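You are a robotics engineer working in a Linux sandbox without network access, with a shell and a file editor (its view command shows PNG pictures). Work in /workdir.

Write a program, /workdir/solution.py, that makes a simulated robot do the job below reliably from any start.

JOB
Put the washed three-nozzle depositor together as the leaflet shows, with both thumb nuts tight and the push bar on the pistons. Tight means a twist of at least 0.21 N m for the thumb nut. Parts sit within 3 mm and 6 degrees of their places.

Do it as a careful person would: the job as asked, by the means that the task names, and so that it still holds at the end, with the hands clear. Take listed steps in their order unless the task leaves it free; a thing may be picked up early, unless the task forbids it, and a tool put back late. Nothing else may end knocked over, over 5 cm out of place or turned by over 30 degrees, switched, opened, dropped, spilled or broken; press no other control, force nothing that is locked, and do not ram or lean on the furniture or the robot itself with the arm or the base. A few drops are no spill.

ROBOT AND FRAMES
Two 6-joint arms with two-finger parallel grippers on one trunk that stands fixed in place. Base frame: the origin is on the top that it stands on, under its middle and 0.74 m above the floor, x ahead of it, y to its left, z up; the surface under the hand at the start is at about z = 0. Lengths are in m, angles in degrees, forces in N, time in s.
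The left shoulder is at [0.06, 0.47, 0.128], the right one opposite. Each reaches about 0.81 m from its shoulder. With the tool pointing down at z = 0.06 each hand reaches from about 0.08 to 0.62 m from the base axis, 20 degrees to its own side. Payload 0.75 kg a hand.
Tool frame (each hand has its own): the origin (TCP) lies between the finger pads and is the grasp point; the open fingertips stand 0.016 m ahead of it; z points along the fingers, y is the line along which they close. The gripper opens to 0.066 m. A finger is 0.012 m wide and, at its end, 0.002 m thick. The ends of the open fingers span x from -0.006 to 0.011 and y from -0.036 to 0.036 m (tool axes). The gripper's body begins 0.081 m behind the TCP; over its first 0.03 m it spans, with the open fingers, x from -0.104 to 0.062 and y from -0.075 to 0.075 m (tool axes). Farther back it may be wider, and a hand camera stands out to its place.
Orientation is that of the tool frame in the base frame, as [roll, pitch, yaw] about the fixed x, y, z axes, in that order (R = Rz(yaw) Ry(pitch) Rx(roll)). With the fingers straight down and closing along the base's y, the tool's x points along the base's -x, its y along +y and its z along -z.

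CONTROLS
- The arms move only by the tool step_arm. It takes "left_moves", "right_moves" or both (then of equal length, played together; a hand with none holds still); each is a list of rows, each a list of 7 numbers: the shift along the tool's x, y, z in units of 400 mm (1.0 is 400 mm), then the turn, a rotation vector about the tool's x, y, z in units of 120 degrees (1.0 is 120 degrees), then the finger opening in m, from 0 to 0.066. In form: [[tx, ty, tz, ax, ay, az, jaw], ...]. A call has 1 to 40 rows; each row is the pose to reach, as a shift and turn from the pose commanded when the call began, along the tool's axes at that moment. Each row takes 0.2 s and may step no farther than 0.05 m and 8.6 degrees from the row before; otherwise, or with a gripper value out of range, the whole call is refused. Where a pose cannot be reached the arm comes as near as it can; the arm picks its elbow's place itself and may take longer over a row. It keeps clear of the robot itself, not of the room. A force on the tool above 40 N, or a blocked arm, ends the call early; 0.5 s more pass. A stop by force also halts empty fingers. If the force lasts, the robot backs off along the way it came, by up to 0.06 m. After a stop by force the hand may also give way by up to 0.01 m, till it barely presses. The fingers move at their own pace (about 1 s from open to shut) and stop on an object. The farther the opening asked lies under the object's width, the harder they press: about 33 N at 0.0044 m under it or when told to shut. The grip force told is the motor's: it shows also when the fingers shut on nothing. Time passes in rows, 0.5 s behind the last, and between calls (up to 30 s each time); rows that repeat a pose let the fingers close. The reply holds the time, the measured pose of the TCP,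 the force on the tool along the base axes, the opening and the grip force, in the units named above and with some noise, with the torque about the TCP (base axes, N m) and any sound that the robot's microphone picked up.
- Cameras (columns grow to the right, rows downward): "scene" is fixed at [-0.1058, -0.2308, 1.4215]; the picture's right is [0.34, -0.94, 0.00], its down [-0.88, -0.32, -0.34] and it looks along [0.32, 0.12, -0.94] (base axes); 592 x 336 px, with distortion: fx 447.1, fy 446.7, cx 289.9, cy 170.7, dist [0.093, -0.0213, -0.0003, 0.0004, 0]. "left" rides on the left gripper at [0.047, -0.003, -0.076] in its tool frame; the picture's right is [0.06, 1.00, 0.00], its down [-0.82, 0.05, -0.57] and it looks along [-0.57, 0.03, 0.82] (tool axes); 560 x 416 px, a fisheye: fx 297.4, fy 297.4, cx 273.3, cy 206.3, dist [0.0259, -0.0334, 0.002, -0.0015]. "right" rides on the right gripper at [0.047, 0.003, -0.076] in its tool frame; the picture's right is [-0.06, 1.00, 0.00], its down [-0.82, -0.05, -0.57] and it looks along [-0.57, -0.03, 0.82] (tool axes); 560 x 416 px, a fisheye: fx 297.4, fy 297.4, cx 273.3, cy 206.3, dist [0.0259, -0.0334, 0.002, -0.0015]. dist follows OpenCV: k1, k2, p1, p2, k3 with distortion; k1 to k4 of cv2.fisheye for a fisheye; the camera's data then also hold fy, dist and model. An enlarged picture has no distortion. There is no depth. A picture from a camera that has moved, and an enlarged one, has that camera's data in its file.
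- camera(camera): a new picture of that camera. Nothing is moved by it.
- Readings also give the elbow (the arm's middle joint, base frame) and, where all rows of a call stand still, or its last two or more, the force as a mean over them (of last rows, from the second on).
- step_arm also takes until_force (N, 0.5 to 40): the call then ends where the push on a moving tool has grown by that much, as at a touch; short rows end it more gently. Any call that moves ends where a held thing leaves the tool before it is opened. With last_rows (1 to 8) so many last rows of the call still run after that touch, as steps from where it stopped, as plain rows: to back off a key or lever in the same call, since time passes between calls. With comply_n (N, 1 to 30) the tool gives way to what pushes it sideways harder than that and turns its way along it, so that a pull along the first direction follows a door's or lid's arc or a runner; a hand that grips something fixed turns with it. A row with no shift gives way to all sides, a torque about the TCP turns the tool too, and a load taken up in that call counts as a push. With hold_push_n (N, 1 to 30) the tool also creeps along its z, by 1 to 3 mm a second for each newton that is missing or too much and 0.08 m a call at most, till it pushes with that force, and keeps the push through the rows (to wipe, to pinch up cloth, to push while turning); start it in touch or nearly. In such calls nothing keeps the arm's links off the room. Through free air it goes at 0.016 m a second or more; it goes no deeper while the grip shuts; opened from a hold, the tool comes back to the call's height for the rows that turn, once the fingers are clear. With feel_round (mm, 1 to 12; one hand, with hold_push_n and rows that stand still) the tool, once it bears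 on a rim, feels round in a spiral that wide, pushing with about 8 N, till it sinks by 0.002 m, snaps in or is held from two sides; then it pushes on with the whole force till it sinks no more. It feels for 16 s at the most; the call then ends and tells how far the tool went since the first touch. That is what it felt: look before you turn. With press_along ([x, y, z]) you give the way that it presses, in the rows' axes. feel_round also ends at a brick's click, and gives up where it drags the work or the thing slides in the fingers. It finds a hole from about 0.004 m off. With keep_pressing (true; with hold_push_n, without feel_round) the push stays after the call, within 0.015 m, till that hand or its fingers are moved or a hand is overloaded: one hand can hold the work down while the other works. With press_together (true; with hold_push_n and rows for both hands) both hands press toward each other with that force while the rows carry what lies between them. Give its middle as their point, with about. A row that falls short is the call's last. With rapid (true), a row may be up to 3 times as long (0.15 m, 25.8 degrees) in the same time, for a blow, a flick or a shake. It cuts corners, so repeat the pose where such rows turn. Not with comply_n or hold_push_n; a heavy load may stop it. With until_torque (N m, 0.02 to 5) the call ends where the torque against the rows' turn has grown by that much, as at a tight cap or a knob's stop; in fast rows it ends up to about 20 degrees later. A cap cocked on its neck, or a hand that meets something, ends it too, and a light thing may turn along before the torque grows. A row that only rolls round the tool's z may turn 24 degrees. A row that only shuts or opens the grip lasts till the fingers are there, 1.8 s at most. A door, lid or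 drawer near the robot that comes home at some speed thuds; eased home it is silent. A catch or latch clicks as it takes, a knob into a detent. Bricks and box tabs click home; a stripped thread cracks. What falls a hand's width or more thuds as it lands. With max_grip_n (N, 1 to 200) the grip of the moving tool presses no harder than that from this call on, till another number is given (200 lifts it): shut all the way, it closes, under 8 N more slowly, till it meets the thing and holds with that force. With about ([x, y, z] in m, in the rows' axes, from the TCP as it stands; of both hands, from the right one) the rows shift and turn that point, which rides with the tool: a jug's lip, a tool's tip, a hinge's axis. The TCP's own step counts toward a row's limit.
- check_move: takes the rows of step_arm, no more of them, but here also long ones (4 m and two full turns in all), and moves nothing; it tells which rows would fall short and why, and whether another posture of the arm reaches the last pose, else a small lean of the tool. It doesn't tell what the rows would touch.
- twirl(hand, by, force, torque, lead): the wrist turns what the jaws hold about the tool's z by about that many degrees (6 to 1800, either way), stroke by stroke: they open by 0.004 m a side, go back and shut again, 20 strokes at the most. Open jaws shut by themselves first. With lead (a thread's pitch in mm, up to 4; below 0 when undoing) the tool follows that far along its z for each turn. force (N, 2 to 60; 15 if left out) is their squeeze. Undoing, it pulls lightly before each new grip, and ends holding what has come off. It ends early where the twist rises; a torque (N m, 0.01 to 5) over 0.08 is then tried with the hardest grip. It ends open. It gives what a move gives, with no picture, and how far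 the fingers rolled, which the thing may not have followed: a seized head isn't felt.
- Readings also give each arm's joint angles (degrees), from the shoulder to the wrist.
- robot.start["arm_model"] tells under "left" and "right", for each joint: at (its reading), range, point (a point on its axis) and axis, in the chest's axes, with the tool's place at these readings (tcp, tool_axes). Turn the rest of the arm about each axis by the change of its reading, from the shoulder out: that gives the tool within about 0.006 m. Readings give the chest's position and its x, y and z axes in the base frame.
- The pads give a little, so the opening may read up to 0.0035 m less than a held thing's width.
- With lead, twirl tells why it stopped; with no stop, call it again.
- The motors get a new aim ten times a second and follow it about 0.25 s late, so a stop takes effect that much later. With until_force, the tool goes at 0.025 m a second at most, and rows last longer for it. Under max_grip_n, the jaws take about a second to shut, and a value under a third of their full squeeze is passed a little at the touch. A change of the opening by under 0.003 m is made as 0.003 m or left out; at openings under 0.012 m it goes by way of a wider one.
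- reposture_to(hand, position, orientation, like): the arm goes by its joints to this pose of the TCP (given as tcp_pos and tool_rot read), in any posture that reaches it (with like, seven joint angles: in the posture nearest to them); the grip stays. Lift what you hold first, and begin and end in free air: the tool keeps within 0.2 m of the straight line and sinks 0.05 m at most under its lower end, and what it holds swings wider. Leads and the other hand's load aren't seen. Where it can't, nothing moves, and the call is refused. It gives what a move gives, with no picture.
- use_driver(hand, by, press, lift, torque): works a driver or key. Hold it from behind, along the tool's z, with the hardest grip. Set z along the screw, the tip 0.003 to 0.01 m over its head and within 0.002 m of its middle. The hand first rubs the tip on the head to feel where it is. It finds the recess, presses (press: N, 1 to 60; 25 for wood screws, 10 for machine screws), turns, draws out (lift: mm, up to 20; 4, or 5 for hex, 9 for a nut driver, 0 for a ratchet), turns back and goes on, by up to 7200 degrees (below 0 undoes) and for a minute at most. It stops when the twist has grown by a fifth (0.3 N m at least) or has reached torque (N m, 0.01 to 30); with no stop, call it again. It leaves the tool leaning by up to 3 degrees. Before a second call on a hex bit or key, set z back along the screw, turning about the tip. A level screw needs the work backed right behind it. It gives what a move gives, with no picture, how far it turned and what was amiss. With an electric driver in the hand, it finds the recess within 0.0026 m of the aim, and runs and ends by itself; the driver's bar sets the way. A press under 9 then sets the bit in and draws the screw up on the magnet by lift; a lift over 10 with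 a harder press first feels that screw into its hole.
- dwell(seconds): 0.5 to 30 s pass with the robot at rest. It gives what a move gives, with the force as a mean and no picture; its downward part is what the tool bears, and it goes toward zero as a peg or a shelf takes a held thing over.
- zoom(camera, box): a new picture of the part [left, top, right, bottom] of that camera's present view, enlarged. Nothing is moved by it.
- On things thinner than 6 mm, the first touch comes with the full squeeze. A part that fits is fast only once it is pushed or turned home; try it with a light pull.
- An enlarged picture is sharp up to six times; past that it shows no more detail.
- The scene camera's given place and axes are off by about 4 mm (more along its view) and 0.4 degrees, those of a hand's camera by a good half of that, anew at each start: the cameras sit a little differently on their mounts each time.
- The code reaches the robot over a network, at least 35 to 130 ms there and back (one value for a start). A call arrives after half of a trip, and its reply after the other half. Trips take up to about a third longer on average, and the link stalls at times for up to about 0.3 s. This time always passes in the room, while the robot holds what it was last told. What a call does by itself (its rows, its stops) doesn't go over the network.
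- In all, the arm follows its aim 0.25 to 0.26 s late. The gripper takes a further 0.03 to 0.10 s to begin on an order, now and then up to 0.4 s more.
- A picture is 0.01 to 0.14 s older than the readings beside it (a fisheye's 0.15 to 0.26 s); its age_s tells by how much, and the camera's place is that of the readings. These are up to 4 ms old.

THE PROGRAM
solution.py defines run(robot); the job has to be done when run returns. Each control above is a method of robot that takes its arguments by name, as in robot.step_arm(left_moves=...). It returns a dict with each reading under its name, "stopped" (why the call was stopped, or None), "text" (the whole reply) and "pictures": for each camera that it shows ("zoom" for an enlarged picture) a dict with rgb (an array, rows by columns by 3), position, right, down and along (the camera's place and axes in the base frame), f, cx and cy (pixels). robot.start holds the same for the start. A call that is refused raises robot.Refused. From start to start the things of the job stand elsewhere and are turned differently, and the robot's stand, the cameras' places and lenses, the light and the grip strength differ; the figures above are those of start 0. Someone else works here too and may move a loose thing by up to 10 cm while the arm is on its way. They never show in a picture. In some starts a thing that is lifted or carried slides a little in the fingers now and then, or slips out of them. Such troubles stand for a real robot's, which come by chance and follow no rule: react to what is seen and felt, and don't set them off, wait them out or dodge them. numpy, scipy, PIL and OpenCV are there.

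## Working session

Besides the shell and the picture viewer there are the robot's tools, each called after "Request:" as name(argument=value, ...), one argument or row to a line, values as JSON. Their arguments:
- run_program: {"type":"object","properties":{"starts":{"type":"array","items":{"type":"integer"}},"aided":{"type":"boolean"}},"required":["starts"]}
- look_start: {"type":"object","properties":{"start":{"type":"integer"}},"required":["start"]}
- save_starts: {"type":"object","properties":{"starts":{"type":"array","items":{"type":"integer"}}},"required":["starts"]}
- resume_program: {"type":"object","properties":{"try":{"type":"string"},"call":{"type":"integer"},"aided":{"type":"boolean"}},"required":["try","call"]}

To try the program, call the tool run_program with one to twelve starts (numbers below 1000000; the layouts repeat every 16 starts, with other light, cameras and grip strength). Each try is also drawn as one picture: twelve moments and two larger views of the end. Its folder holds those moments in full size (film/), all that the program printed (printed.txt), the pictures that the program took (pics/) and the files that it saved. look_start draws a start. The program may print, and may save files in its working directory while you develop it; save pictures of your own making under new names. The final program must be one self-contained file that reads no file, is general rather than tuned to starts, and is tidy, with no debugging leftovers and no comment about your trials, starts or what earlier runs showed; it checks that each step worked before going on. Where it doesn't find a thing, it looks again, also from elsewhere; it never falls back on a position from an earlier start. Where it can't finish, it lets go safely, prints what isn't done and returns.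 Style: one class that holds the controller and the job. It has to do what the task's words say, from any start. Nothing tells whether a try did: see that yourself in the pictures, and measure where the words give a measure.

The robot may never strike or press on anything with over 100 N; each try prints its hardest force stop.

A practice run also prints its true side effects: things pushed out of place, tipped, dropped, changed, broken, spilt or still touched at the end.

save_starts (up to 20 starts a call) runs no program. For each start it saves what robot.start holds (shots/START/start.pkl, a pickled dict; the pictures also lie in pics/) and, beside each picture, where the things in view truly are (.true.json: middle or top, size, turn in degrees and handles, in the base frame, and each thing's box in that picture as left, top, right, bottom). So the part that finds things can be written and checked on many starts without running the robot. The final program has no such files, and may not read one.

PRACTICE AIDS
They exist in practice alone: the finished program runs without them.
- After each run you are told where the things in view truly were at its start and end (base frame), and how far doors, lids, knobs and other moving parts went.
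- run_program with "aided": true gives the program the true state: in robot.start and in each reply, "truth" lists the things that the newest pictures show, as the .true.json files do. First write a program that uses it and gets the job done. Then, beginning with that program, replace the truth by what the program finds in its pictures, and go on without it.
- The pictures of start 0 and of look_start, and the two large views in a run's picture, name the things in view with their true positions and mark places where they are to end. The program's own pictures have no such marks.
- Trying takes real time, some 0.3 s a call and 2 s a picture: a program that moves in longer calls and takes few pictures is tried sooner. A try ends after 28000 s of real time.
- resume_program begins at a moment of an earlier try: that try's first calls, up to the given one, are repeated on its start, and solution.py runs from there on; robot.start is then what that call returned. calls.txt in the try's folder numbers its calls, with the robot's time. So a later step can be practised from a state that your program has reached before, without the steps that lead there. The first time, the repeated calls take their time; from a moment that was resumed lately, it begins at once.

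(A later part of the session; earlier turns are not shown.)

```bash
cd /workdir && cat dev/g_core.py
```

```text
# ---------------------------------------------------------------- the controller and the job

MODEL_ERROR = spread_of(0.2, 0.1)
DRIFT = spread_of(1.2, 0.25)
ARM_ERROR = np.diag(np.r_[np.radians([1.3, 1.5, 1.5, 3, 2.5, 2.5, 0, 0.1, 0.15, 0.5, 0.5, 0]) ** 2, np.diag(DRIFT)])
LANDMARKS = LEFT_DRAINER.name, RIGHT_DRAINER.name, FRAME.name
SEEN, WELL_SEEN = 0.36, 0.52
EMPTY = 3 * MM
RELAY, UNSEEN = 1.5, 8
SHORT = "out of reach"
OVERLOOK = 0.3
SPOTS = [(x, side * y, 0.02) for side in (1, -1) for x, y in ((0.34, 0.13), (0.48, 0.15), (0.48, 0.38), (0.34, 0.32), (0.2, 0.38), (0.18, 0.13))]

# What goes on the frame, in order: the part, its places along the deck, its height there,
# and how far above that it enters and is safely in.
LEAFLET_STEPS = [(NOZZLE, SEATS, 32, 30, 16), (BARREL, SEATS, DECK, 14, 7.5), (PLATE, (0,), 142, 29, 16), (NUT, STUDS, 150, 21, 11),
                 (PISTON, SEATS, 76, 74, 20), (BAR, (0,), 190, 19, 10)]


def shows(form, support):
    return support > (0.26 if form is PISTON else SEEN)


class DepositorJob:
    """One Kalman filter holds the errors of the arms and cameras and the poses of all things.

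    A thing's pose is kept in its parent's axes: the world's, a tool's or the frame's.
    """

    def __init__(self, robot):
        self.robot = robot
        self.rng = np.random.default_rng(0)
        self.covariance = np.zeros((0, 0))
        self.nodes, self.things = [], []
        self.left, self.right = self.arms = [self.new_arm(name, robot.start) for name in ("left", "right")]
        self.at_rest = True
        self.frame, self.trouble = None, None
        self.tried, self.mishaps, self.looks, self.phantoms = [], [], [], []
        self.seats = [Record(form=form, pose=pose(np.array([x, 0, z]) * MM), entry=entry * MM, safe=safe * MM, on_frame=True, thing=None, tries=0)
                      for form, places, z, entry, safe in LEAFLET_STEPS for x in places]

    # ------------------------------------------------------------ what is where

    def new_slot(self, covariance):
        start = len(self.covariance)
        self.covariance = np.pad(self.covariance, (0, len(covariance)))
        self.covariance[start:, start:] = covariance
        return slice(start, len(self.covariance))

    def new_node(self, form, T, covariance, parent=None):
        self.nodes.append(Record(slot=self.new_slot(covariance), form=form, pose=T, parent=parent, leeway=1))
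        return self.nodes[-1]

    def new_arm(self, name, start):
        """Its errors are the joints' offsets, their sag under load, and a drift of the tool that is left over."""
        picture = start["pictures"][name]
        arm = Record(name=name, slot=self.new_slot(ARM_ERROR), errors=np.zeros(18),
                     shoulder=np.add(start["chest position"], start["arm_model"][name]["point"][1]),
                     lag=np.zeros(6), jaw=WIDE_OPEN * MM, held=None, parked=False, lens=picture)
        self.read(arm, start)
        arm.q_seen = arm.aim = arm.q
        arm.mount = inverse(linkage(arm.shoulder, arm.q).tool) @ camera_pose(picture)
        arm.camera = self.new_node(None, arm.mount, spread_of(2.5, 0.3), arm)
        arm.hand = self.new_node(hand_shape(WIDE_OPEN), np.eye(4), np.zeros((6, 6)), arm)
        return arm

    def new_thing(self, form, T, covariance):
        self.things.append(self.new_node(form, T, covariance))
        return self.things[-1]

    def assume(self, thing, T, covariance, parent=None):
        """Forget what was known of a thing and take it to be at T in its parent's axes."""
        thing.pose, thing.parent = T, parent
        self.covariance[thing.slot], self.covariance[:, thing.slot] = 0, 0
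        self.covariance[thing.slot, thing.slot] = covariance

    def loosen(self, thing, slack):
        self.covariance[thing.slot, thing.slot] += slack

    def forget(self, thing):
        self.things.remove(thing)
        self.nodes.remove(thing)

    def true_joints(self, arm, q):
        return q + arm.errors[:6] + arm.errors[6:12] * gravity_torques(arm.shoulder, linkage(arm.shoulder, q))

    def joints(self, arm, T):
        """What the joints read when the tool is truly at T."""
        q = joints_for(arm.shoulder, poses(T[..., :3, 3] - arm.errors[12:15], turn(-arm.errors[15:]) @ T[..., :3, :3]))
        beyond = q[..., 2:3] < KINK + 1e-6
        return np.where(beyond, q, 2 * q - self.true_joints(arm, q))

    def located(self, node):
        """The world pose of a tool or a thing, and how it steps with the filter's state."""
        rates = np.zeros((6, len(self.covariance)))
        if hasattr(node, "shoulder"):
            links = linkage(node.shoulder, self.true_joints(node, node.q))
            pivots = np.array([node.shoulder, node.shoulder, links.elbow] + [links.wrist] * 3)
            jacobian = np.vstack([np.cross(links.axes, links.tool[:3, 3] - pivots).T, links.axes.T])
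            rates[:, node.slot] = np.hstack([jacobian, jacobian * gravity_torques(node.shoulder, links), np.eye(6)])
            return nudged(links.tool, node.errors[12:]), rates
        outer, rates = (np.eye(4), rates) if node.parent is None else self.located(node.parent)
        T = outer @ node.pose
        rates = carried(outer[:3, 3], T[:3, 3]) @ rates
        rates[:, node.slot] += np.kron(np.eye(2), outer[:3, :3])
        return T, rates

    def where(self, node):
        return self.located(node)[0]

    def seen_from(self, arm, thing):
        """The camera's pose, the thing's pose, and how the second steps against the first with the state."""
        (camera, camera_rates), (T, rates) = self.located(arm.camera), self.located(thing)
        return camera, T, rates - carried(camera[:3, 3], T[:3, 3]) @ camera_rates

    def absorb(self, arm, thing, found):
        """Update the filter with a fit of the thing in a picture from this arm."""
        in_camera = inverse(self.where(arm.camera)) @ found.seen_at
        damping = np.linalg.inv(np.eye(6) + found.information @ MODEL_ERROR)
        information, pull = damping @ found.information, damping @ found.pull
        total = np.zeros(len(self.covariance))
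        for _ in range(3):
            camera, T, rates = self.seen_from(arm, thing)
            reach = self.covariance @ rates.T
            gain = reach @ np.linalg.inv(np.eye(6) + information @ rates @ reach)
            change = gain @ (pull + information @ (step_between(T, camera @ in_camera) + rates @ total)) - total
            total += change
            for each in self.arms:
                each.errors += change[each.slot]
            for node in self.nodes:
                node.pose = nudged(node.pose, change[node.slot])
        self.covariance -= gain @ information @ reach.T
        self.covariance = (self.covariance + self.covariance.T) / 2

    # ------------------------------------------------------------ looking

    def view(self, arm, points, margin=0.08):
        """An enlarged picture that holds the points, taken once the arm is still."""
        if not self.at_rest:
            self.rest()
        local = apply(inverse(self.where(arm.camera)), points)
        slopes = local[:, :2] / np.maximum(local[:, 2:], 0.02)
        low, high = np.maximum(slopes.min(axis=0), (-1.3, -1.6)), np.minimum(slopes.max(axis=0), (1.3, 0.8))
        box = zoom_box(arm.lens, (low + high) / 2, np.clip((high - low).max() / 2 + margin, max(0.22, 0.06 / local[:, 2].mean()), 1.1))
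        picture = self.robot.zoom(camera=arm.name, box=box)["pictures"]["zoom"]
        view = view_of(picture)
        view.arm, view.q, view.opening = arm, joints_for(arm.shoulder, camera_pose(picture) @ inverse(arm.mount)), arm.opening
        self.recall(view)
        return view

    def recall(self, view):
        """Take the arm to be as it was for the view. The farther it has come, the less is known of its drift."""
        arm = view.arm
        kept = np.exp(-(np.linalg.norm((view.q - arm.q_seen) * (1, 1, 1, 0.5, 0.5, 0.3)) / 0.6) ** 2 - 0.002)
        drift = slice(arm.slot.stop - 6, arm.slot.stop)
        self.covariance[drift] *= kept
        self.covariance[:, drift] *= kept
        self.covariance[drift, drift] += (1 - kept ** 2) * DRIFT
        arm.errors[12:] *= kept
        arm.q = arm.q_seen = view.q
        arm.hand.form = hand_shape(round(view.opening / MM))

    def bodies(self, arm, but=None):
        return [(self.where(node), node.form.solids) for node in self.things + [arm.hand] if node is not but]

    def measure(self, view, arm, thing, slacks=(0,), loose=None):
        """Fit a thing in the view, letting it, or what else is named as loose, be off by each slack in turn till it fits well.

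        Gives how well it fits, or None if too little of it is in sight.
        """
        camera, T, rates = self.seen_from(arm, thing)
        best, sights = None, [Record(view=view, camera=camera, bodies=self.bodies(arm, thing))]
        slot = (loose or thing).slot
        for slack in slacks:
            loosened = self.covariance.copy()
            loosened[slot, slot] += slack
            found = fit(sights, T, rates @ loosened @ rates.T + MODEL_ERROR, thing.form, self.rng)
            if found and (best is None or found.support > best[0].support + max(0.06, 7 / found.count)):
                best = found, loosened
            if best and best[0].support > WELL_SEEN:
                break
        if best and shows(thing.form, best[0].support):
            self.covariance = best[1]
            self.absorb(arm, thing, best[0])
        return best and best[0].support

    def slacks(self, thing):
        """How a thing may have shifted unseen: a little, or a good deal."""
        if thing.parent in self.arms:
            to_origin = carried(thing.grip.pinch, thing.pose[:3, 3])
            slack = to_origin @ spread_of((1, 0.2, 1), (0.4, 1.5, 0.4)) @ to_origin.T
            return 0.25 * slack, 4 * slack, 25 * slack, 100 * slack
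        if thing.parent:
            slack = spread_of((0.1, 0.1, 0.3), 0.7) if thing.form is PISTON else spread_of(0.1, 0.1)
        elif thing.form.name in LANDMARKS:
            slack = spread_of((1, 1, 0), (0, 0, 0.5))
        elif angle(thing.pose[:3, 2], Z) < 3 * DEG:
            slack = spread_of((1, 1, 0.3), (0.1, 0.1, 0.5))
        else:
            slack = spread_of((1, 1, 0.4), (0.5, 0.5, 1.2))
        return 0.25 * slack, 4 * slack, 36 * slack

    def look(self, arm, things, points=None):
        """Take a picture of the things and fit them in turn; tells for each whether it was seen."""
        if points is None:
            points = np.vstack([apply(self.where(thing), thing.form.corners) for thing in things])
        view = self.view(arm, points)
        for landmark in self.things:
            if landmark.form.name in LANDMARKS and landmark not in things and landmark.parent is None:
                self.measure(view, arm, landmark, (0.04 * self.slacks(landmark)[0],))
        for nut in [thing for thing in things if thing.form is NUT and thing.parent is None]:
            self.find_tilt(view, arm, nut)
        return [shows(thing.form, self.measure(view, arm, thing, self.slacks(thing)) or 0) for thing in things]

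    # ------------------------------------------------------------ moving

    def read(self, arm, reply):
        R = Rotation.from_euler("xyz", reply[arm.name + "_tool_rot"], degrees=True).as_matrix()
        arm.q = joints_for(arm.shoulder, pose(reply[arm.name + "_tcp_pos"], R))
        arm.opening, arm.force = reply[arm.name + "_width"], np.array(reply[arm.name + "_force"])
        arm.twist = abs(R[:, 2] @ reply[arm.name + "_ft_torque"])

    def take(self, reply):
        for arm in self.arms:
            self.read(arm, reply)
        self.at_rest = False
        return reply["stopped"] or (SHORT if SHORT in reply["text"] else None)

    def rest(self, seconds=0.5):
        self.take(self.robot.dwell(seconds=seconds))
        self.at_rest = True

    def send(self, arm, moves, **options):
        """Command poses given in the axes of the last command; gives why the arm stopped, if it did."""
        rows = [[*map(float, T[:3, 3] / 0.4), *map(float, turn_vector(T[:3, :3]) / (120 * DEG)), arm.jaw] for T in moves]
        stopped = self.take(self.robot.step_arm(**{arm.name + "_moves": rows}, **options))
        arm.aim = joints_for(arm.shoulder, linkage(arm.shoulder, arm.aim).tool @ moves[-1])
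        if stopped:
            arm.aim, arm.lag = arm.q, np.zeros(6)
        if arm.held and arm.grasp - arm.opening > 4 * MM:
            arm.grasp = arm.opening
            raise Setback(f"the {arm.held.form.name} slipped in the hand")
        return stopped

    def play(self, arm, path, afresh=True, **options):
        """Send the joints through the path, each led by its friction.

        Unless it starts afresh, what the command now lies beyond the arm is kept, as a push or a correction.
        """
        aims, lead, before = [arm.aim if afresh else arm.q + arm.lag], arm.lag, arm.q
        for q in path:
            moves = np.abs(q - before) > NO_MOVE
            lead = np.where(moves, np.sign(q - before) * friction_lag(arm.shoulder, q), lead)
            before = np.where(moves, q, before)
            aims += rows_between(arm.shoulder, aims[-1], before + lead)
        for first in range(0, len(aims) - 1, 40):
            tools = linkage(arm.shoulder, np.array(aims[first:first + 41])).tool
            stopped = self.send(arm, inverse(tools[0]) @ tools[1:], **options)
            if stopped:
                return stopped
        arm.lag = lead
        return None

    def line(self, arm, goal, step=0.008, **options):
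        """Move the tool straight to its true goal."""
        start = self.where(arm)
        way = step_between(start, goal)
        count = int(max(np.linalg.norm(way[:3]) / step, np.linalg.norm(way[3:]) / (3 * DEG))) + 1
        path = self.joints(arm, np.array([nudged(start, way * k / count) for k in range(count + 1)]))
        return self.play(arm, (path[1:] + arm.q - path[0]).clip(LOWEST - 4 * DEG, HIGHEST + 4 * DEG), **options)

    def settle(self, arm, goal, point, tolerance, tries=4):
        """Bring a point of the tool to where the goal has it, within a tolerance along each world axis, unless something is in the way."""
        before = np.inf
        for _ in range(tries):
            miss = np.abs(apply(goal, point) - apply(self.where(arm), point))
            if (miss < tolerance).all() or miss.max() > 4 * MM and np.abs(miss - before).max() < 1 * MM:
                return
            if self.line(arm, goal, afresh=False) not in (None, SHORT):
                return
            before = miss

    def grip(self, arm, opening, force=200):
        arm.jaw = float(opening)
        self.send(arm, [np.eye(4)], max_grip_n=force)

    def clearance(self, arm, q, balls, extra=0.0, ignore=()):
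        """For postures q: the gap to the table and to each thing, in units of the gap that should be kept."""
        truly = self.true_joints(arm, q)
        centres, sizes = body_balls(arm.shoulder, truly, balls)
        radius, wanted = sizes[:, 0], sizes[:, 1] + extra
        within = radius + 2.5 * wanted
        as_read = centres + (linkage(arm.shoulder, q).tool - linkage(arm.shoulder, truly).tool)[..., None, :3, 3]
        to_bases = np.minimum(gaps(centres, np.eye(4), BASES, within), gaps(as_read, np.eye(4), KEEP_OUT, within))
        distances = [centres[..., 2], gaps(centres, np.eye(4), MAST, within), np.where(radius < 0.03, to_bases, 1)]
        distances += [(WORK_HIGH - centres[..., :2]).min(axis=-1)]
        distances += [gaps(centres, self.where(thing), thing.form, within) for thing in self.things
                      if thing.parent is not arm and thing not in ignore]
        return np.stack([((distance - radius) / wanted).min(axis=-1) for distance in distances], axis=-1)

    def raised(self, arm, q, level):
        """The posture with the tool lifted to that level, drawn in where the arm is too short for it."""
        T = linkage(arm.shoulder, q).tool
        if T[2, 3] >= level:
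            return q
        T[2, 3] = level
        wrist = T[:3, 3] - T[:3, 2] * WRIST_TO_TOOL - arm.shoulder
        room = np.sqrt(max(0.597 ** 2 - wrist[2] ** 2, 0.01))
        T[:2, 3] -= wrist[:2] * max(0, 1 - room / np.linalg.norm(wrist[:2]))
        return joints_for(arm.shoulder, T).clip(LOWEST, HIGHEST)

    def travel(self, arm, goal):
        """Go to a posture over the top of whatever is in the way, with the other arm parked."""
        for other in self.arms:
            if other is not arm:
                self.park(other)
        self.pass_over(arm, goal)
        arm.parked = False

    def park(self, arm):
        if not arm.parked:
            self.pass_over(arm, self.joints(arm, pose((0.25, 0.96 * arm.shoulder[1], 0.3), DOWN)))
            arm.parked = True

    def bulk(self, arm):
        """The balls of a hand and of what it holds."""
        balls = hand_balls(round(max(arm.opening, arm.jaw) / MM))
        if not arm.held:
            return balls
        load = balls_of(arm.held.form)
        return np.vstack([balls, np.column_stack([apply(arm.held.pose, load[:, :3]), load[:, 3:]])])

    def lack_of_room(self, arm, corners):
        """By how much the way through these postures comes too close to anything, over 1 if it touches. Its ends may be as tight as they are."""
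        way = np.vstack([np.linspace(a, b, 2 + int(np.abs(b - a).max() / DEG)) for a, b in zip(corners, corners[1:])])
        points = linkage(arm.shoulder, way).tool[:, :3, 3]
        from_ends = np.linalg.norm(points - points[[0, -1], None], axis=2, keepdims=True)
        room = self.clearance(arm, way, self.bulk(arm), np.minimum(0.25 * from_ends.min(axis=0), 0.02))
        wanted = np.minimum((room[[0, -1], None].clip(max=1) + from_ends / 0.04).min(axis=0) - 0.1, 1)
        return max((wanted - room + (room < np.minimum(wanted, 0) - 0.1)).max(), 0)

    def pass_over(self, arm, goal):
        """Go to a posture by the lowest free way, if need be round by the open air, where the wrist can roll."""
        best, open_air = None, self.joints(arm, pose((0.32, 0.6 * arm.shoulder[1], 0.33), DOWN))
        detours = [], [np.r_[open_air[:5], q[5]] for q in (arm.q, goal)]
        for detour, level in itertools.product(detours, (0, 0.1, 0.15, 0.2, 0.25, 0.3, 0.35, 0.4)):
            corners = [arm.q, self.raised(arm, arm.q, level), *detour, self.raised(arm, goal, level), goal]
            lack = self.lack_of_room(arm, corners)
            cost = 2 * lack + level + 0.1 * len(detour)
            if best is None or cost < best[0]:
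                best = cost, lack, corners
            if not lack:
                break
        _, lack, corners = best
        path = corners[:1] + [q for a, b in zip(corners, corners[1:]) if np.abs(b - a).max() > 0 for q in eased(a, b, arm.shoulder)]
        if stopped := "there is no room" if lack > 1 else self.play(arm, path[1:]):
            self.back_out(arm, path)
            raise Setback(f"the {arm.name} arm was stopped on its way: {stopped}")
        arm.aim = arm.q + arm.lag

    def back_out(self, arm, path):
        """Return along a path on which the arm was stopped, or draw the hand back if it never got going."""
        if reached := np.abs(np.array(path) - arm.q).max(axis=1).argmin():
            self.play(arm, path[reached::-1])
        else:
            self.line(arm, self.where(arm) @ pose(-Z * 0.05), step=0.02)
```

```bash
cd /workdir && cat dev/h_moves.py
```

```text
    # ------------------------------------------------------------ choosing how to move a part

    def place(self, seat):
        return self.where(self.frame) @ seat.pose if seat.on_frame else seat.pose

    def holds(self, thing, T, rise, ignore=(), extra=0.0):
        """For each arm and grip: the cost of holding a part at T, lifting it by rise and backing off, and the tool's pose."""
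        grips = GRIPS[thing.form.name]
        tools = T @ spins_of(thing.form)[:, None] @ np.array([grip.tool for grip in grips])
        back = -tools[..., :3, 2] * np.array([grip.back for grip in grips])[:, None]
        out, trapped = np.zeros(3), False
        if thing.form is LUMP or self.overhung(thing.form, T):
            out = way_out(tools)
            way = np.concatenate([np.linspace(out / 3, out, 3), np.linspace(out, out + Z * rise, 8)])
            trapped = self.room_for(thing, poses(T[:3, 3] + way, T[:3, :3])).min(axis=0) < 0
        stages = np.stack([poses(tools[..., :3, 3] + shift, tools[..., :3, :3]) for shift in (0, back / 2, back, out + Z * rise / 2, out + Z * rise)])
        costs = []
        for arm in self.arms:
            q = self.joints(arm, stages)
            cost = np.maximum(strain(q[0]), 0.5 * strain(q).max(axis=0)) + self.bad_luck(tools)
            cost[(np.abs(q - q[0]).max(axis=(0, -1)) > 0.8) | (tools[..., 2, 2] > 0.1) | trapped] = np.inf
            checked = np.zeros(cost.shape, bool)
            while (due := ~checked & np.isfinite(cost) & (cost <= np.sort(cost, axis=0)[:3].max(axis=0))
                   & ~np.take_along_axis(checked, cost.argmin(axis=0)[None], axis=0)).any():
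                room = self.clearance(arm, q[:, due], hand_balls(grips[0].opening / MM), extra, ignore).min(axis=0)
                cost[due] += np.where(room.min(axis=-1) < 0.3, np.inf, 0.4 * ((2.5 - room).clip(0) ** 2).sum(axis=-1))
                checked |= due
            costs.append(cost)
        return np.min(costs, axis=1), tools[np.argmin(costs, axis=1), np.arange(len(grips))]

    def bad_luck(self, tools):
        """A cost for tool poses like those in which something has gone wrong."""
        return sum(np.exp(-(((tools - failed) / (0.7, 0.7, 0.7, 0.04)) ** 2).sum(axis=(-2, -1))) for failed in self.mishaps)

    def overhung(self, form, T):
        """Whether a part at T lies under the rack or the frame."""
        outline = apply(T, form.corners)
        outline[:, 2] = outline[:, 2].max()
        furniture = [(self.where(other), other.form.solids) for other in self.things if other.form in FURNITURE]
        return outline[0, 2] < 0.05 and blocked(outline.mean(axis=0) + Z, outline, furniture).any()

    def stances(self, thing):
        """The poses that a thing may be said to have: some parts are the same either way up."""
        T, form = self.where(thing), thing.form
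        flipped = T @ pose(Z * form.height, turn(X * np.pi))
        if not form.round:
            return [T if T[2, 2] > 0 else flipped]
        return [axial_pose(each[:3, 3], each[:3, 2]) for each in ([T, flipped] if form is BARREL else [T])]

    def room_for(self, thing, T):
        """The least gap between the other things and this one, were it at each of the poses T."""
        return self.room_at(thing, balls_of(thing.form)[:, :3] @ np.swapaxes(T[..., :3, :3], -1, -2) + T[..., None, :3, 3])

    def room_at(self, thing, points):
        others = [(self.where(other), other.form) for other in self.things if thing not in (other, other.parent)]
        return np.min([gaps(points, *other, 0.06).min(axis=-1) for other in others + [(np.eye(4), MAST), (np.eye(4), BASES)]], axis=0)

    def rests(self, thing, tilts):
        """Free places on the table for a thing: some between the arms, and one near each."""
        spots = np.array(box(np.arange(0.1, 0.5, 0.025), np.arange(-0.45, 0.41, 0.025), (0,)))
        ways = rests_of(thing.form, tilts)
        candidates = poses(spots[:, None] + ways[:, :3, 3], ways[:, :3, :3])
        room = self.room_for(thing, candidates)
        free = room > 0.025
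        crowding = 2 * (0.06 - room.max(axis=1)).clip(0)
        reach = np.array([np.linalg.norm((spots - arm.shoulder)[:, :2], axis=1) for arm in self.arms])
        chosen = []
        for rank, count in ((reach.max(axis=0), 5), (abs(reach[0] - 0.36), 1), (abs(reach[1] - 0.36), 1)):
            for _ in range(count):
                taken = (np.linalg.norm(spots[:, None] - spots[chosen], axis=2) < 0.045).any(axis=1)
                chosen.append(np.where(free.any(axis=1) & ~taken, rank + crowding, np.inf).argmin())
        return [Record(pose=T, entry=0.0, safe=np.inf, on_frame=False, cost=1 - T[2, 2]) for T in candidates[chosen][free[chosen]]]

    def route(self, thing, seat, by_table):
        """The cheapest way to take a thing to its seat, or first to a rest from where it can better be taken there."""
        form, stances = thing.form, self.stances(thing)
        grips = GRIPS[form.name]
        own = np.array([grip.cost for grip in grips])
        picks = [self.holds(thing, stance, 0.04) for stance in stances]
        picking = np.min([cost for cost, _ in picks], axis=0) + own

        def leg(to, cost, tools, later):
            a, k = np.unravel_index((picking + cost).argmin(), cost.shape)
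            s = np.argmin([costs[a, k] for costs, _ in picks])
            return Record(cost=(picking + cost)[a, k] + later, thing=thing, arm=self.arms[a], grip=grips[k],
                          stance=stances[s], tool=picks[s][1][a, k], seat=to, end=tools[a, k])

        seating, tools = self.holds(thing, self.place(seat), seat.entry + 0.02, [thing], 2 * MM)
        feet = np.array([inverse(grip.tool @ self.left.mount)[:3, 3] for grip in grips])
        seating += np.where(feet[:, 1] < -1.3 * feet[:, 2], UNSEEN, 0)
        if form is NUT:
            elbows = np.array([self.joints(arm, each)[:, 2] for arm, each in zip(self.arms, tools)])
            seating += [12 * grip.tilt ** 2 for grip in grips] + (55 * DEG - elbows).clip(0) / (5 * DEG)
        best = leg(seat, seating, tools, 0)
        if by_table and best.cost > picking.min() + seating.min() + RELAY:
            for rest in self.rests(thing, RESTING_TILTS[form]):
                resting, tools = self.holds(thing, rest.pose, 0.04, [thing])
                later = min((resting + own + seating).min(), 30 + 10 * angle(rest.pose[:3, 2], Z))
                best = min(best, leg(rest, resting, tools, later + rest.cost + RELAY), key=lambda way: way.cost)
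        return best

    def touches(self, pushed):
        """Tool poses that touch a part with the lower fingertip, or the frame's deck with both, and the ways that they push."""
        T, body = self.where(pushed), FRAME.solids[0] if pushed is self.frame else pushed.form
        if pushed is self.frame:
            heading, tilt, side = np.radians(box(np.add((-90, 90), yaw_of(T) / DEG), range(30, 76, 5), (0, 180))).T
        else:
            heading, tilt, side = np.radians(box(range(0, 360, 10), range(0, 61, 5), (-90, 90))).T
        R, ways = about(Z, heading) @ about(Y, -tilt) @ about(Z, side) @ DOWN, about(Z, heading)[..., 0]
        middle = apply(T, (body.corners.min(axis=0) + body.corners.max(axis=0)) / 2)
        touch = middle + ways * ((apply(T, body.corners) - middle) @ ways.T).min(axis=0)[:, None]
        tip = R @ (PAD_MIDDLE, 0, TIP) + R[..., 1] * np.sin(side)[:, None] * WIDE_OPEN / 2
        return poses(touch - tip * MM, R), ways

    def push_for(self, thing, pushed):
        """The push, on a part itself or on the frame over it, that gives the part the most headroom."""
        P, best = self.where(pushed), Record(merit=-np.inf)
        column = apply(self.where(thing), Z * thing.form.height / 2) + Z * np.arange(0.02, 0.1, 0.005)[:, None]
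        touching, ways = self.touches(pushed)
        moving = [other for other in self.things if pushed in (other, other.parent)]
        least = min(self.room_for(pushed, shifted(P, Z * 0.004)), 0) - 1 * MM
        for arm in self.arms:
            cost = self.bad_luck(touching) + np.zeros(len(ways))
            for back, push in [(0.05, -0.008), (0.025, -0.008)] + [(0, push) for push in np.arange(-0.008, 0.1, 0.004)]:
                tools = poses(touching[:, :3, 3] + push * ways - back * touching[:, :3, 2], touching[:, :3, :3])
                q = self.joints(arm, tools)
                cost = np.maximum(cost, strain(q))
                k = np.flatnonzero(np.isfinite(cost))
                if not len(k):
                    break
                shift = max(push, 0) * ways[k]
                room = self.clearance(arm, q[k], hand_balls(WIDE_OPEN), ignore=moving if push > -0.006 else [thing]).min(axis=1)
                cost[k[(room < 0.8) | (self.room_for(pushed, poses(P[:3, 3] + shift + Z * 0.004, P[:3, :3])) < least)]] = np.inf
                headroom = self.room_at(thing, column + (shift if pushed is thing else -shift)[:, None])
                merit = 300 * headroom + 30 * push - cost[k]
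                if pushed is self.frame:
                    merit -= 0.5 * self.awkwardness(poses(P[:3, 3] + shift, P[:3, :3]))
                if push > 0.01 and merit.max() > best.merit:
                    best = Record(merit=merit.max(), arm=arm, pushed=pushed, touch=touching[k[merit.argmax()]], shift=shift[merit.argmax()])
        return best

    # ------------------------------------------------------------ picking and placing

    def reach_in(self, arm, tool):
        """Bring the fingers to a pose along their own length, having looked where the hand is."""
        self.travel(arm, self.joints(arm, tool @ pose(-Z * 0.05)))
        self.look(arm, [], tool[:3, 3] + box((-0.1, 0.1), (-0.1, 0.1), (0,)))
        self.steer(arm, tool @ pose(-Z * 0.045), tool)

    def steer(self, arm, *goals):
        for goal in goals:
            if not self.line(arm, goal, step=0.004):
                self.settle(arm, goal, np.zeros(3), 1.5 * MM, 2)

    def push_out(self, thing):
        """Push a part that the fingers can't get round into the open, or the frame off it."""
        by_frame = gaps(apply(self.where(thing), thing.form.corners) + Z * 0.03, self.where(self.frame), FRAME, 0.03).min() < 0.02
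        plan = max((self.push_for(thing, pushed) for pushed in [thing] + [self.frame] * int(by_frame)), key=lambda each: each.merit)
        if np.isfinite(plan.merit):
            start, self.tried, plan.arm.jaw = shifted(plan.touch, -0.008 * unit(plan.shift)), [plan.touch], WIDE_OPEN * MM
            self.reach_in(plan.arm, start)
            self.steer(plan.arm, shifted(plan.touch, plan.shift), start, start @ pose(-Z * 0.05))
            self.assume(plan.pushed, shifted(plan.pushed.pose, plan.shift), spread_of((4, 4, 0.1), (0.03, 0.03, 4)))

    def drag_out(self, thing):
        """Pinch a small part any way round and draw it into the open; False if no hand can."""
        middle = apply(self.where(thing), Z * thing.form.height / 2)
        self.things.remove(thing)
        costs, tools = self.holds(Record(form=LUMP), pose(middle - Z * NUT_MIDDLE), 0.04)
        self.things.append(thing)
        a, k = np.unravel_index(costs.argmin(), costs.shape)
        if not np.isfinite(costs[a, k]):
            return False
        arm, out, self.tried = self.arms[a], shifted(tools[a, k], way_out(tools[a, k])), [tools[a, k]]
        arm.jaw = GRIPS[LUMP.name][k].opening
        self.reach_in(arm, tools[a, k])
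        self.grip(arm, 0, 10)
        self.steer(arm, out)
        self.grip(arm, GRIPS[LUMP.name][k].opening)
        self.steer(arm, out @ pose(-Z * 0.05))
        return True

    @staticmethod
    def following(form, old, new, tool):
        """Where a tool pose goes when the part that it holds goes from old to new, a round part without spinning."""
        R = swing(old[:3, 2], new[:3, 2]) @ old[:3, :3] if form.round else new[:3, :3]
        return pose(new[:3, 3], R) @ inverse(old) @ tool

    def pick(self, plan):
        """Take a thing as planned; False if it lies otherwise than the plan has it."""
        arm, grip, thing = plan.arm, plan.grip, plan.thing
        self.trouble, self.tried = plan.stance[:3, 3], [plan.tool]
        if thing.parent is None:
            self.assume(thing, plan.stance, self.covariance[thing.slot, thing.slot] + self.slacks(thing)[1])
        before, fingers = self.where(thing), hand_balls(grip.opening / MM)
        for back in (grip.back + 0.025, grip.back):
            q = self.joints(arm, plan.tool @ pose(-Z * back))
            if np.isfinite(strain(q)) and self.clearance(arm, q, fingers, 5 * MM).min() > 1:
                break
        arm.jaw = grip.opening
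        self.travel(arm, q)
        if not self.look(arm, [thing])[0]:
            self.phantoms.append((before, thing.form))
            raise Setback(f"the {thing.form.name} is no longer where it was")
        goal = self.following(thing.form, before, self.where(thing), plan.tool)
        off = max(np.linalg.norm(apply(goal, grip.pinch) - apply(plan.tool, grip.pinch)) / 0.012, angle(goal[:3, 2], plan.tool[:3, 2]) / (9 * DEG))
        if off > thing.leeway or self.clearance(arm, self.joints(arm, goal), fingers).min() < -0.5:
            thing.leeway += 0.3
            return False
        self.line(arm, goal @ pose(-Z * (grip.back - 0.004)))
        self.settle(arm, goal @ pose(-Z * (grip.back - 0.004)), grip.pinch, 2.5 * MM)
        if self.line(arm, goal @ pose(-Z * 0.004)) in (None, SHORT) and (inverse(self.where(arm)) @ goal)[2, 3] < 0.013:
            self.settle(arm, goal, grip.pinch, 1.0 * MM)
            self.grip(arm, 0)
        if arm.jaw > 0 or abs(arm.opening - grip.width + 2 * MM) > 4 * MM:
            self.grip(arm, grip.opening)
            self.line(arm, goal @ pose(-Z * grip.back))
            raise Setback(f"the fingers missed the {thing.form.name}")
        arm.held, arm.grasp, thing.grip, thing.stance = thing, arm.opening, grip, plan.stance
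        in_hand = squeezed(thing.form, inverse(self.where(arm)) @ self.where(thing), grip)
        self.assume(thing, in_hand, spread_of(0.3, 0.5), arm)
        self.loosen(thing, 2 * self.slacks(thing)[1])
        return True

    def tool_over(self, plan, height):
        """The tool pose, close to the planned one, that holds the part at a height over its seat."""
        form, planned = plan.thing.form, plan.end @ plan.thing.pose
        target = shifted(self.place(plan.seat), Z * height)
        if not form.round and planned[:3, 0] @ target[:3, 0] < 0:
            target = target @ flat_pose(0, 0, np.pi)
        return self.following(form, planned, target, plan.end)

    def height(self, plan):
        return self.where(plan.thing)[2, 3] - self.place(plan.seat)[2, 3]

    def seat_round(self, thing, margin):
        """The empty seat that a part is in, up to a margin over its entry, if there is one."""
        for seat in self.seats:
            x, y, z = apply(inverse(self.place(seat)), self.where(thing)[:3, 3])
            if seat.form is thing.form and not seat.thing and np.hypot(x, y) < 0.015 and -0.01 < z < seat.entry + margin:
                return seat
        return None

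    def look_at_seat(self, arm, seat, things=()):
        """Look at a seat, fit the frame by itself or by its plate, and tell whether these things near it are seen."""
        self.trouble = self.place(seat)[:3, 3]
        points = [apply(self.where(thing), thing.form.corners) for thing in things]
        points.append(self.place(seat)[:3, 3] + box((-0.04, 0.04), (-0.04, 0.04), (seat.entry,)))
        marks = [self.frame] + [each.thing for each in self.seats if each.form is PLATE and each.thing] if seat.on_frame else []
        seen = self.look(arm, [*marks, *things], np.vstack(points))
        if marks and not any(seen[:len(marks)]):
            raise Setback("the frame doesn't show where it was")
        return all(seen[len(marks):])

    def line_up(self, plan):
        """Bring the held part just over its entry, by looking at both."""
        arm, thing, entry = plan.arm, plan.thing, plan.seat.entry
        for height in (entry + 0.007, entry + 0.004):
            if not self.look_at_seat(arm, plan.seat, [thing]) or angle(self.tool_over(plan, 0)[:3, 2], plan.end[:3, 2]) > 25 * DEG:
                raise Setback(f"the {thing.form.name} isn't held as it was taken")
            self.settle(arm, self.tool_over(plan, height), thing.pose[:3, 3], np.array([1, 1, 2.5]) * MM)

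    def lower(self, plan):
        """Take the held part down till it bears. Below its entry it is steered only if nothing else keeps it upright."""
        arm, entry, form = plan.arm, plan.seat.entry, plan.thing.form
        stalls, sliding, height = 0, np.inf, self.height(plan)
        while stalls < (1 if height < 2 * MM and form is not BAR else 3) and height > -3 * MM:
            step = np.clip(0.3 * min(height, abs(height - entry)), 3.5 * MM, 10 * MM)
            steered = height > entry or form in (PISTON, BAR)
            goal = self.tool_over(plan, height - step) if steered else shifted(self.where(arm), -Z * step)
            if self.line(arm, goal, afresh=False):
                break
            stalls, height = (stalls + 1) * (height - self.height(plan) < 0.8 * MM), self.height(plan)
            sliding = min(sliding, arm.force[2])
            if stalls and arm.force[2] > max(sliding, 4) + 8:
                break

    def feel(self, arm):
        """Feel round with the held part for the hole under it."""
        here = self.where(arm)
        above, below = linkage(arm.shoulder, self.joints(arm, np.stack([here, shifted(here, -0.03 * Z)]))).tool
        down = unit(below[:3, 3] - above[:3, 3]) @ linkage(arm.shoulder, arm.aim).tool[:3, :3]
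        self.send(arm, [np.eye(4)] * 3, hold_push_n=8, feel_round=3, press_along=[*map(float, down)])
        arm.aim = arm.q

    def let_go(self, arm):
        """Open the hand and back it off from what it held."""
        thing, arm.held = arm.held, None
        self.assume(thing, self.where(thing), spread_of(2, 2))
        self.grip(arm, thing.grip.opening)
        self.line(arm, self.where(arm) @ pose(-Z * thing.grip.back))

    def lift(self, arm):
        """Raise the held part clear of what it stood on or in."""
        if self.overhung(arm.held.form, self.where(arm.held)):
            self.line(arm, shifted(self.where(arm), way_out(self.where(arm))))
        seat = self.seat_round(arm.held, 0)
        sunk = self.place(seat)[2, 3] + seat.entry - self.where(arm.held)[2, 3] if seat else 0
        self.line(arm, shifted(self.where(arm), Z * max(0.04, sunk + 0.02)))

    def carry_over(self, plan):
        """Take the held part to just over its seat, first looking from above the frame whether that is still there."""
        arm, seat = plan.arm, plan.seat
        self.lift(arm)
        self.tried = [plan.end]
        goal, balls = self.tool_over(plan, seat.entry + 0.02), self.bulk(arm)
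        top = max(apply(self.where(thing), thing.form.corners)[:, 2].max() for thing in self.things if self.frame in (thing, thing.parent))
        rise = top + 0.01 - (apply(goal, balls[:, :3])[:, 2] - balls[:, 3]).min()
        if seat.on_frame and rise > 0.01:
            self.travel(arm, self.raised(arm, self.joints(arm, goal), goal[2, 3] + rise))
            self.look_at_seat(arm, seat)
        self.travel(arm, self.joints(arm, self.tool_over(plan, seat.entry + 0.02)))
        self.trouble = self.place(seat)[:3, 3]

    def bring(self, plan):
        """Carry the held part to its seat, work it in and let go of it."""
        arm, seat, thing = plan.arm, plan.seat, plan.thing
        away = np.linalg.norm((self.where(thing) - self.place(seat))[:2, 3])
        inside = seat.on_frame and away < 0.008 and self.height(plan) < max(seat.safe, 0.7 * seat.entry)
        if inside:
            self.line(arm, self.tool_over(plan, self.height(plan) + 2 * MM))
            self.lower(plan)
        else:
            self.carry_over(plan)
        for attempt in range(0 if inside else 5):
            self.line_up(plan)
            self.lower(plan)
            if self.height(plan) > seat.safe and (thing.form is not NUT or attempt > 1):  # Feeling may tip a nut in the fingers.
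                stuck_at = self.height(plan)
                self.feel(arm)
                if thing.form is PISTON and self.height(plan) < stuck_at - 4 * MM:
                    self.lower(plan)
            if self.height(plan) < seat.safe:
                inside = True
                break
            self.line(arm, shifted(self.where(arm), Z * (seat.entry + 0.015 - self.height(plan))))
            self.loosen(self.frame, self.slacks(self.frame)[1])
        if not inside:
            raise Setback(f"the {thing.form.name} won't go into its place")
        self.let_go(arm)

    def check_rest(self, plan):
        """Look whether a part has stayed where it was set down, and shun the same move from now on."""
        self.mishaps.append(plan.end)
        self.assume(plan.thing, plan.seat.pose, spread_of((2.5, 2.5, 0.3), (0.2, 0.2, 2.5)))
        if not self.look(plan.arm, [plan.thing])[0]:
            raise Setback(f"the {plan.thing.form.name} didn't stay where it was put")

    def check_seat(self, seat, thing, arm=None):
        """Look whether a part sits well in its seat, and note it there if so. One that shows from no side is forgotten."""
        form, seat.thing = thing.form, None
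        home = shifted(seat.pose, Z * THREAD * (form is NUT))
        slack = spread_of((3, 3, 1.5) if form is BAR else (0.5, 0.5, 1.5), 1.5 if form in (PISTON, BAR) else 0.7)
        for widening, arm in zip((1, 1, 9), (arm, None, None)):
            self.assume(thing, home, widening * slack, self.frame)
            self.loosen(self.frame, self.slacks(self.frame)[0])
            arm = arm or self.stand_over(self.place(seat)[:3, 3])
            if arm and self.look_at_seat(arm, seat, [thing]):
                break
        else:
            self.phantoms.append((self.where(thing), form))
            self.forget(thing)
            raise Setback(f"the {form.name} doesn't show in its place")
        top = apply(inverse(home) @ thing.pose, Z * form.height) - Z * form.height
        if max(np.linalg.norm(top[:2]), top[2]) < min(2 + 0.5 * seat.tries, 4.5) * MM and angle(thing.pose[:3, 2], Z) < 4 * DEG:
            seat.thing = thing
            if form not in (PISTON, BAR):
                self.assume(thing, home, spread_of((0.4, 0.4, 0.1), (0.1, 0.1, 0.3)), self.frame)
        return seat.thing is thing
```

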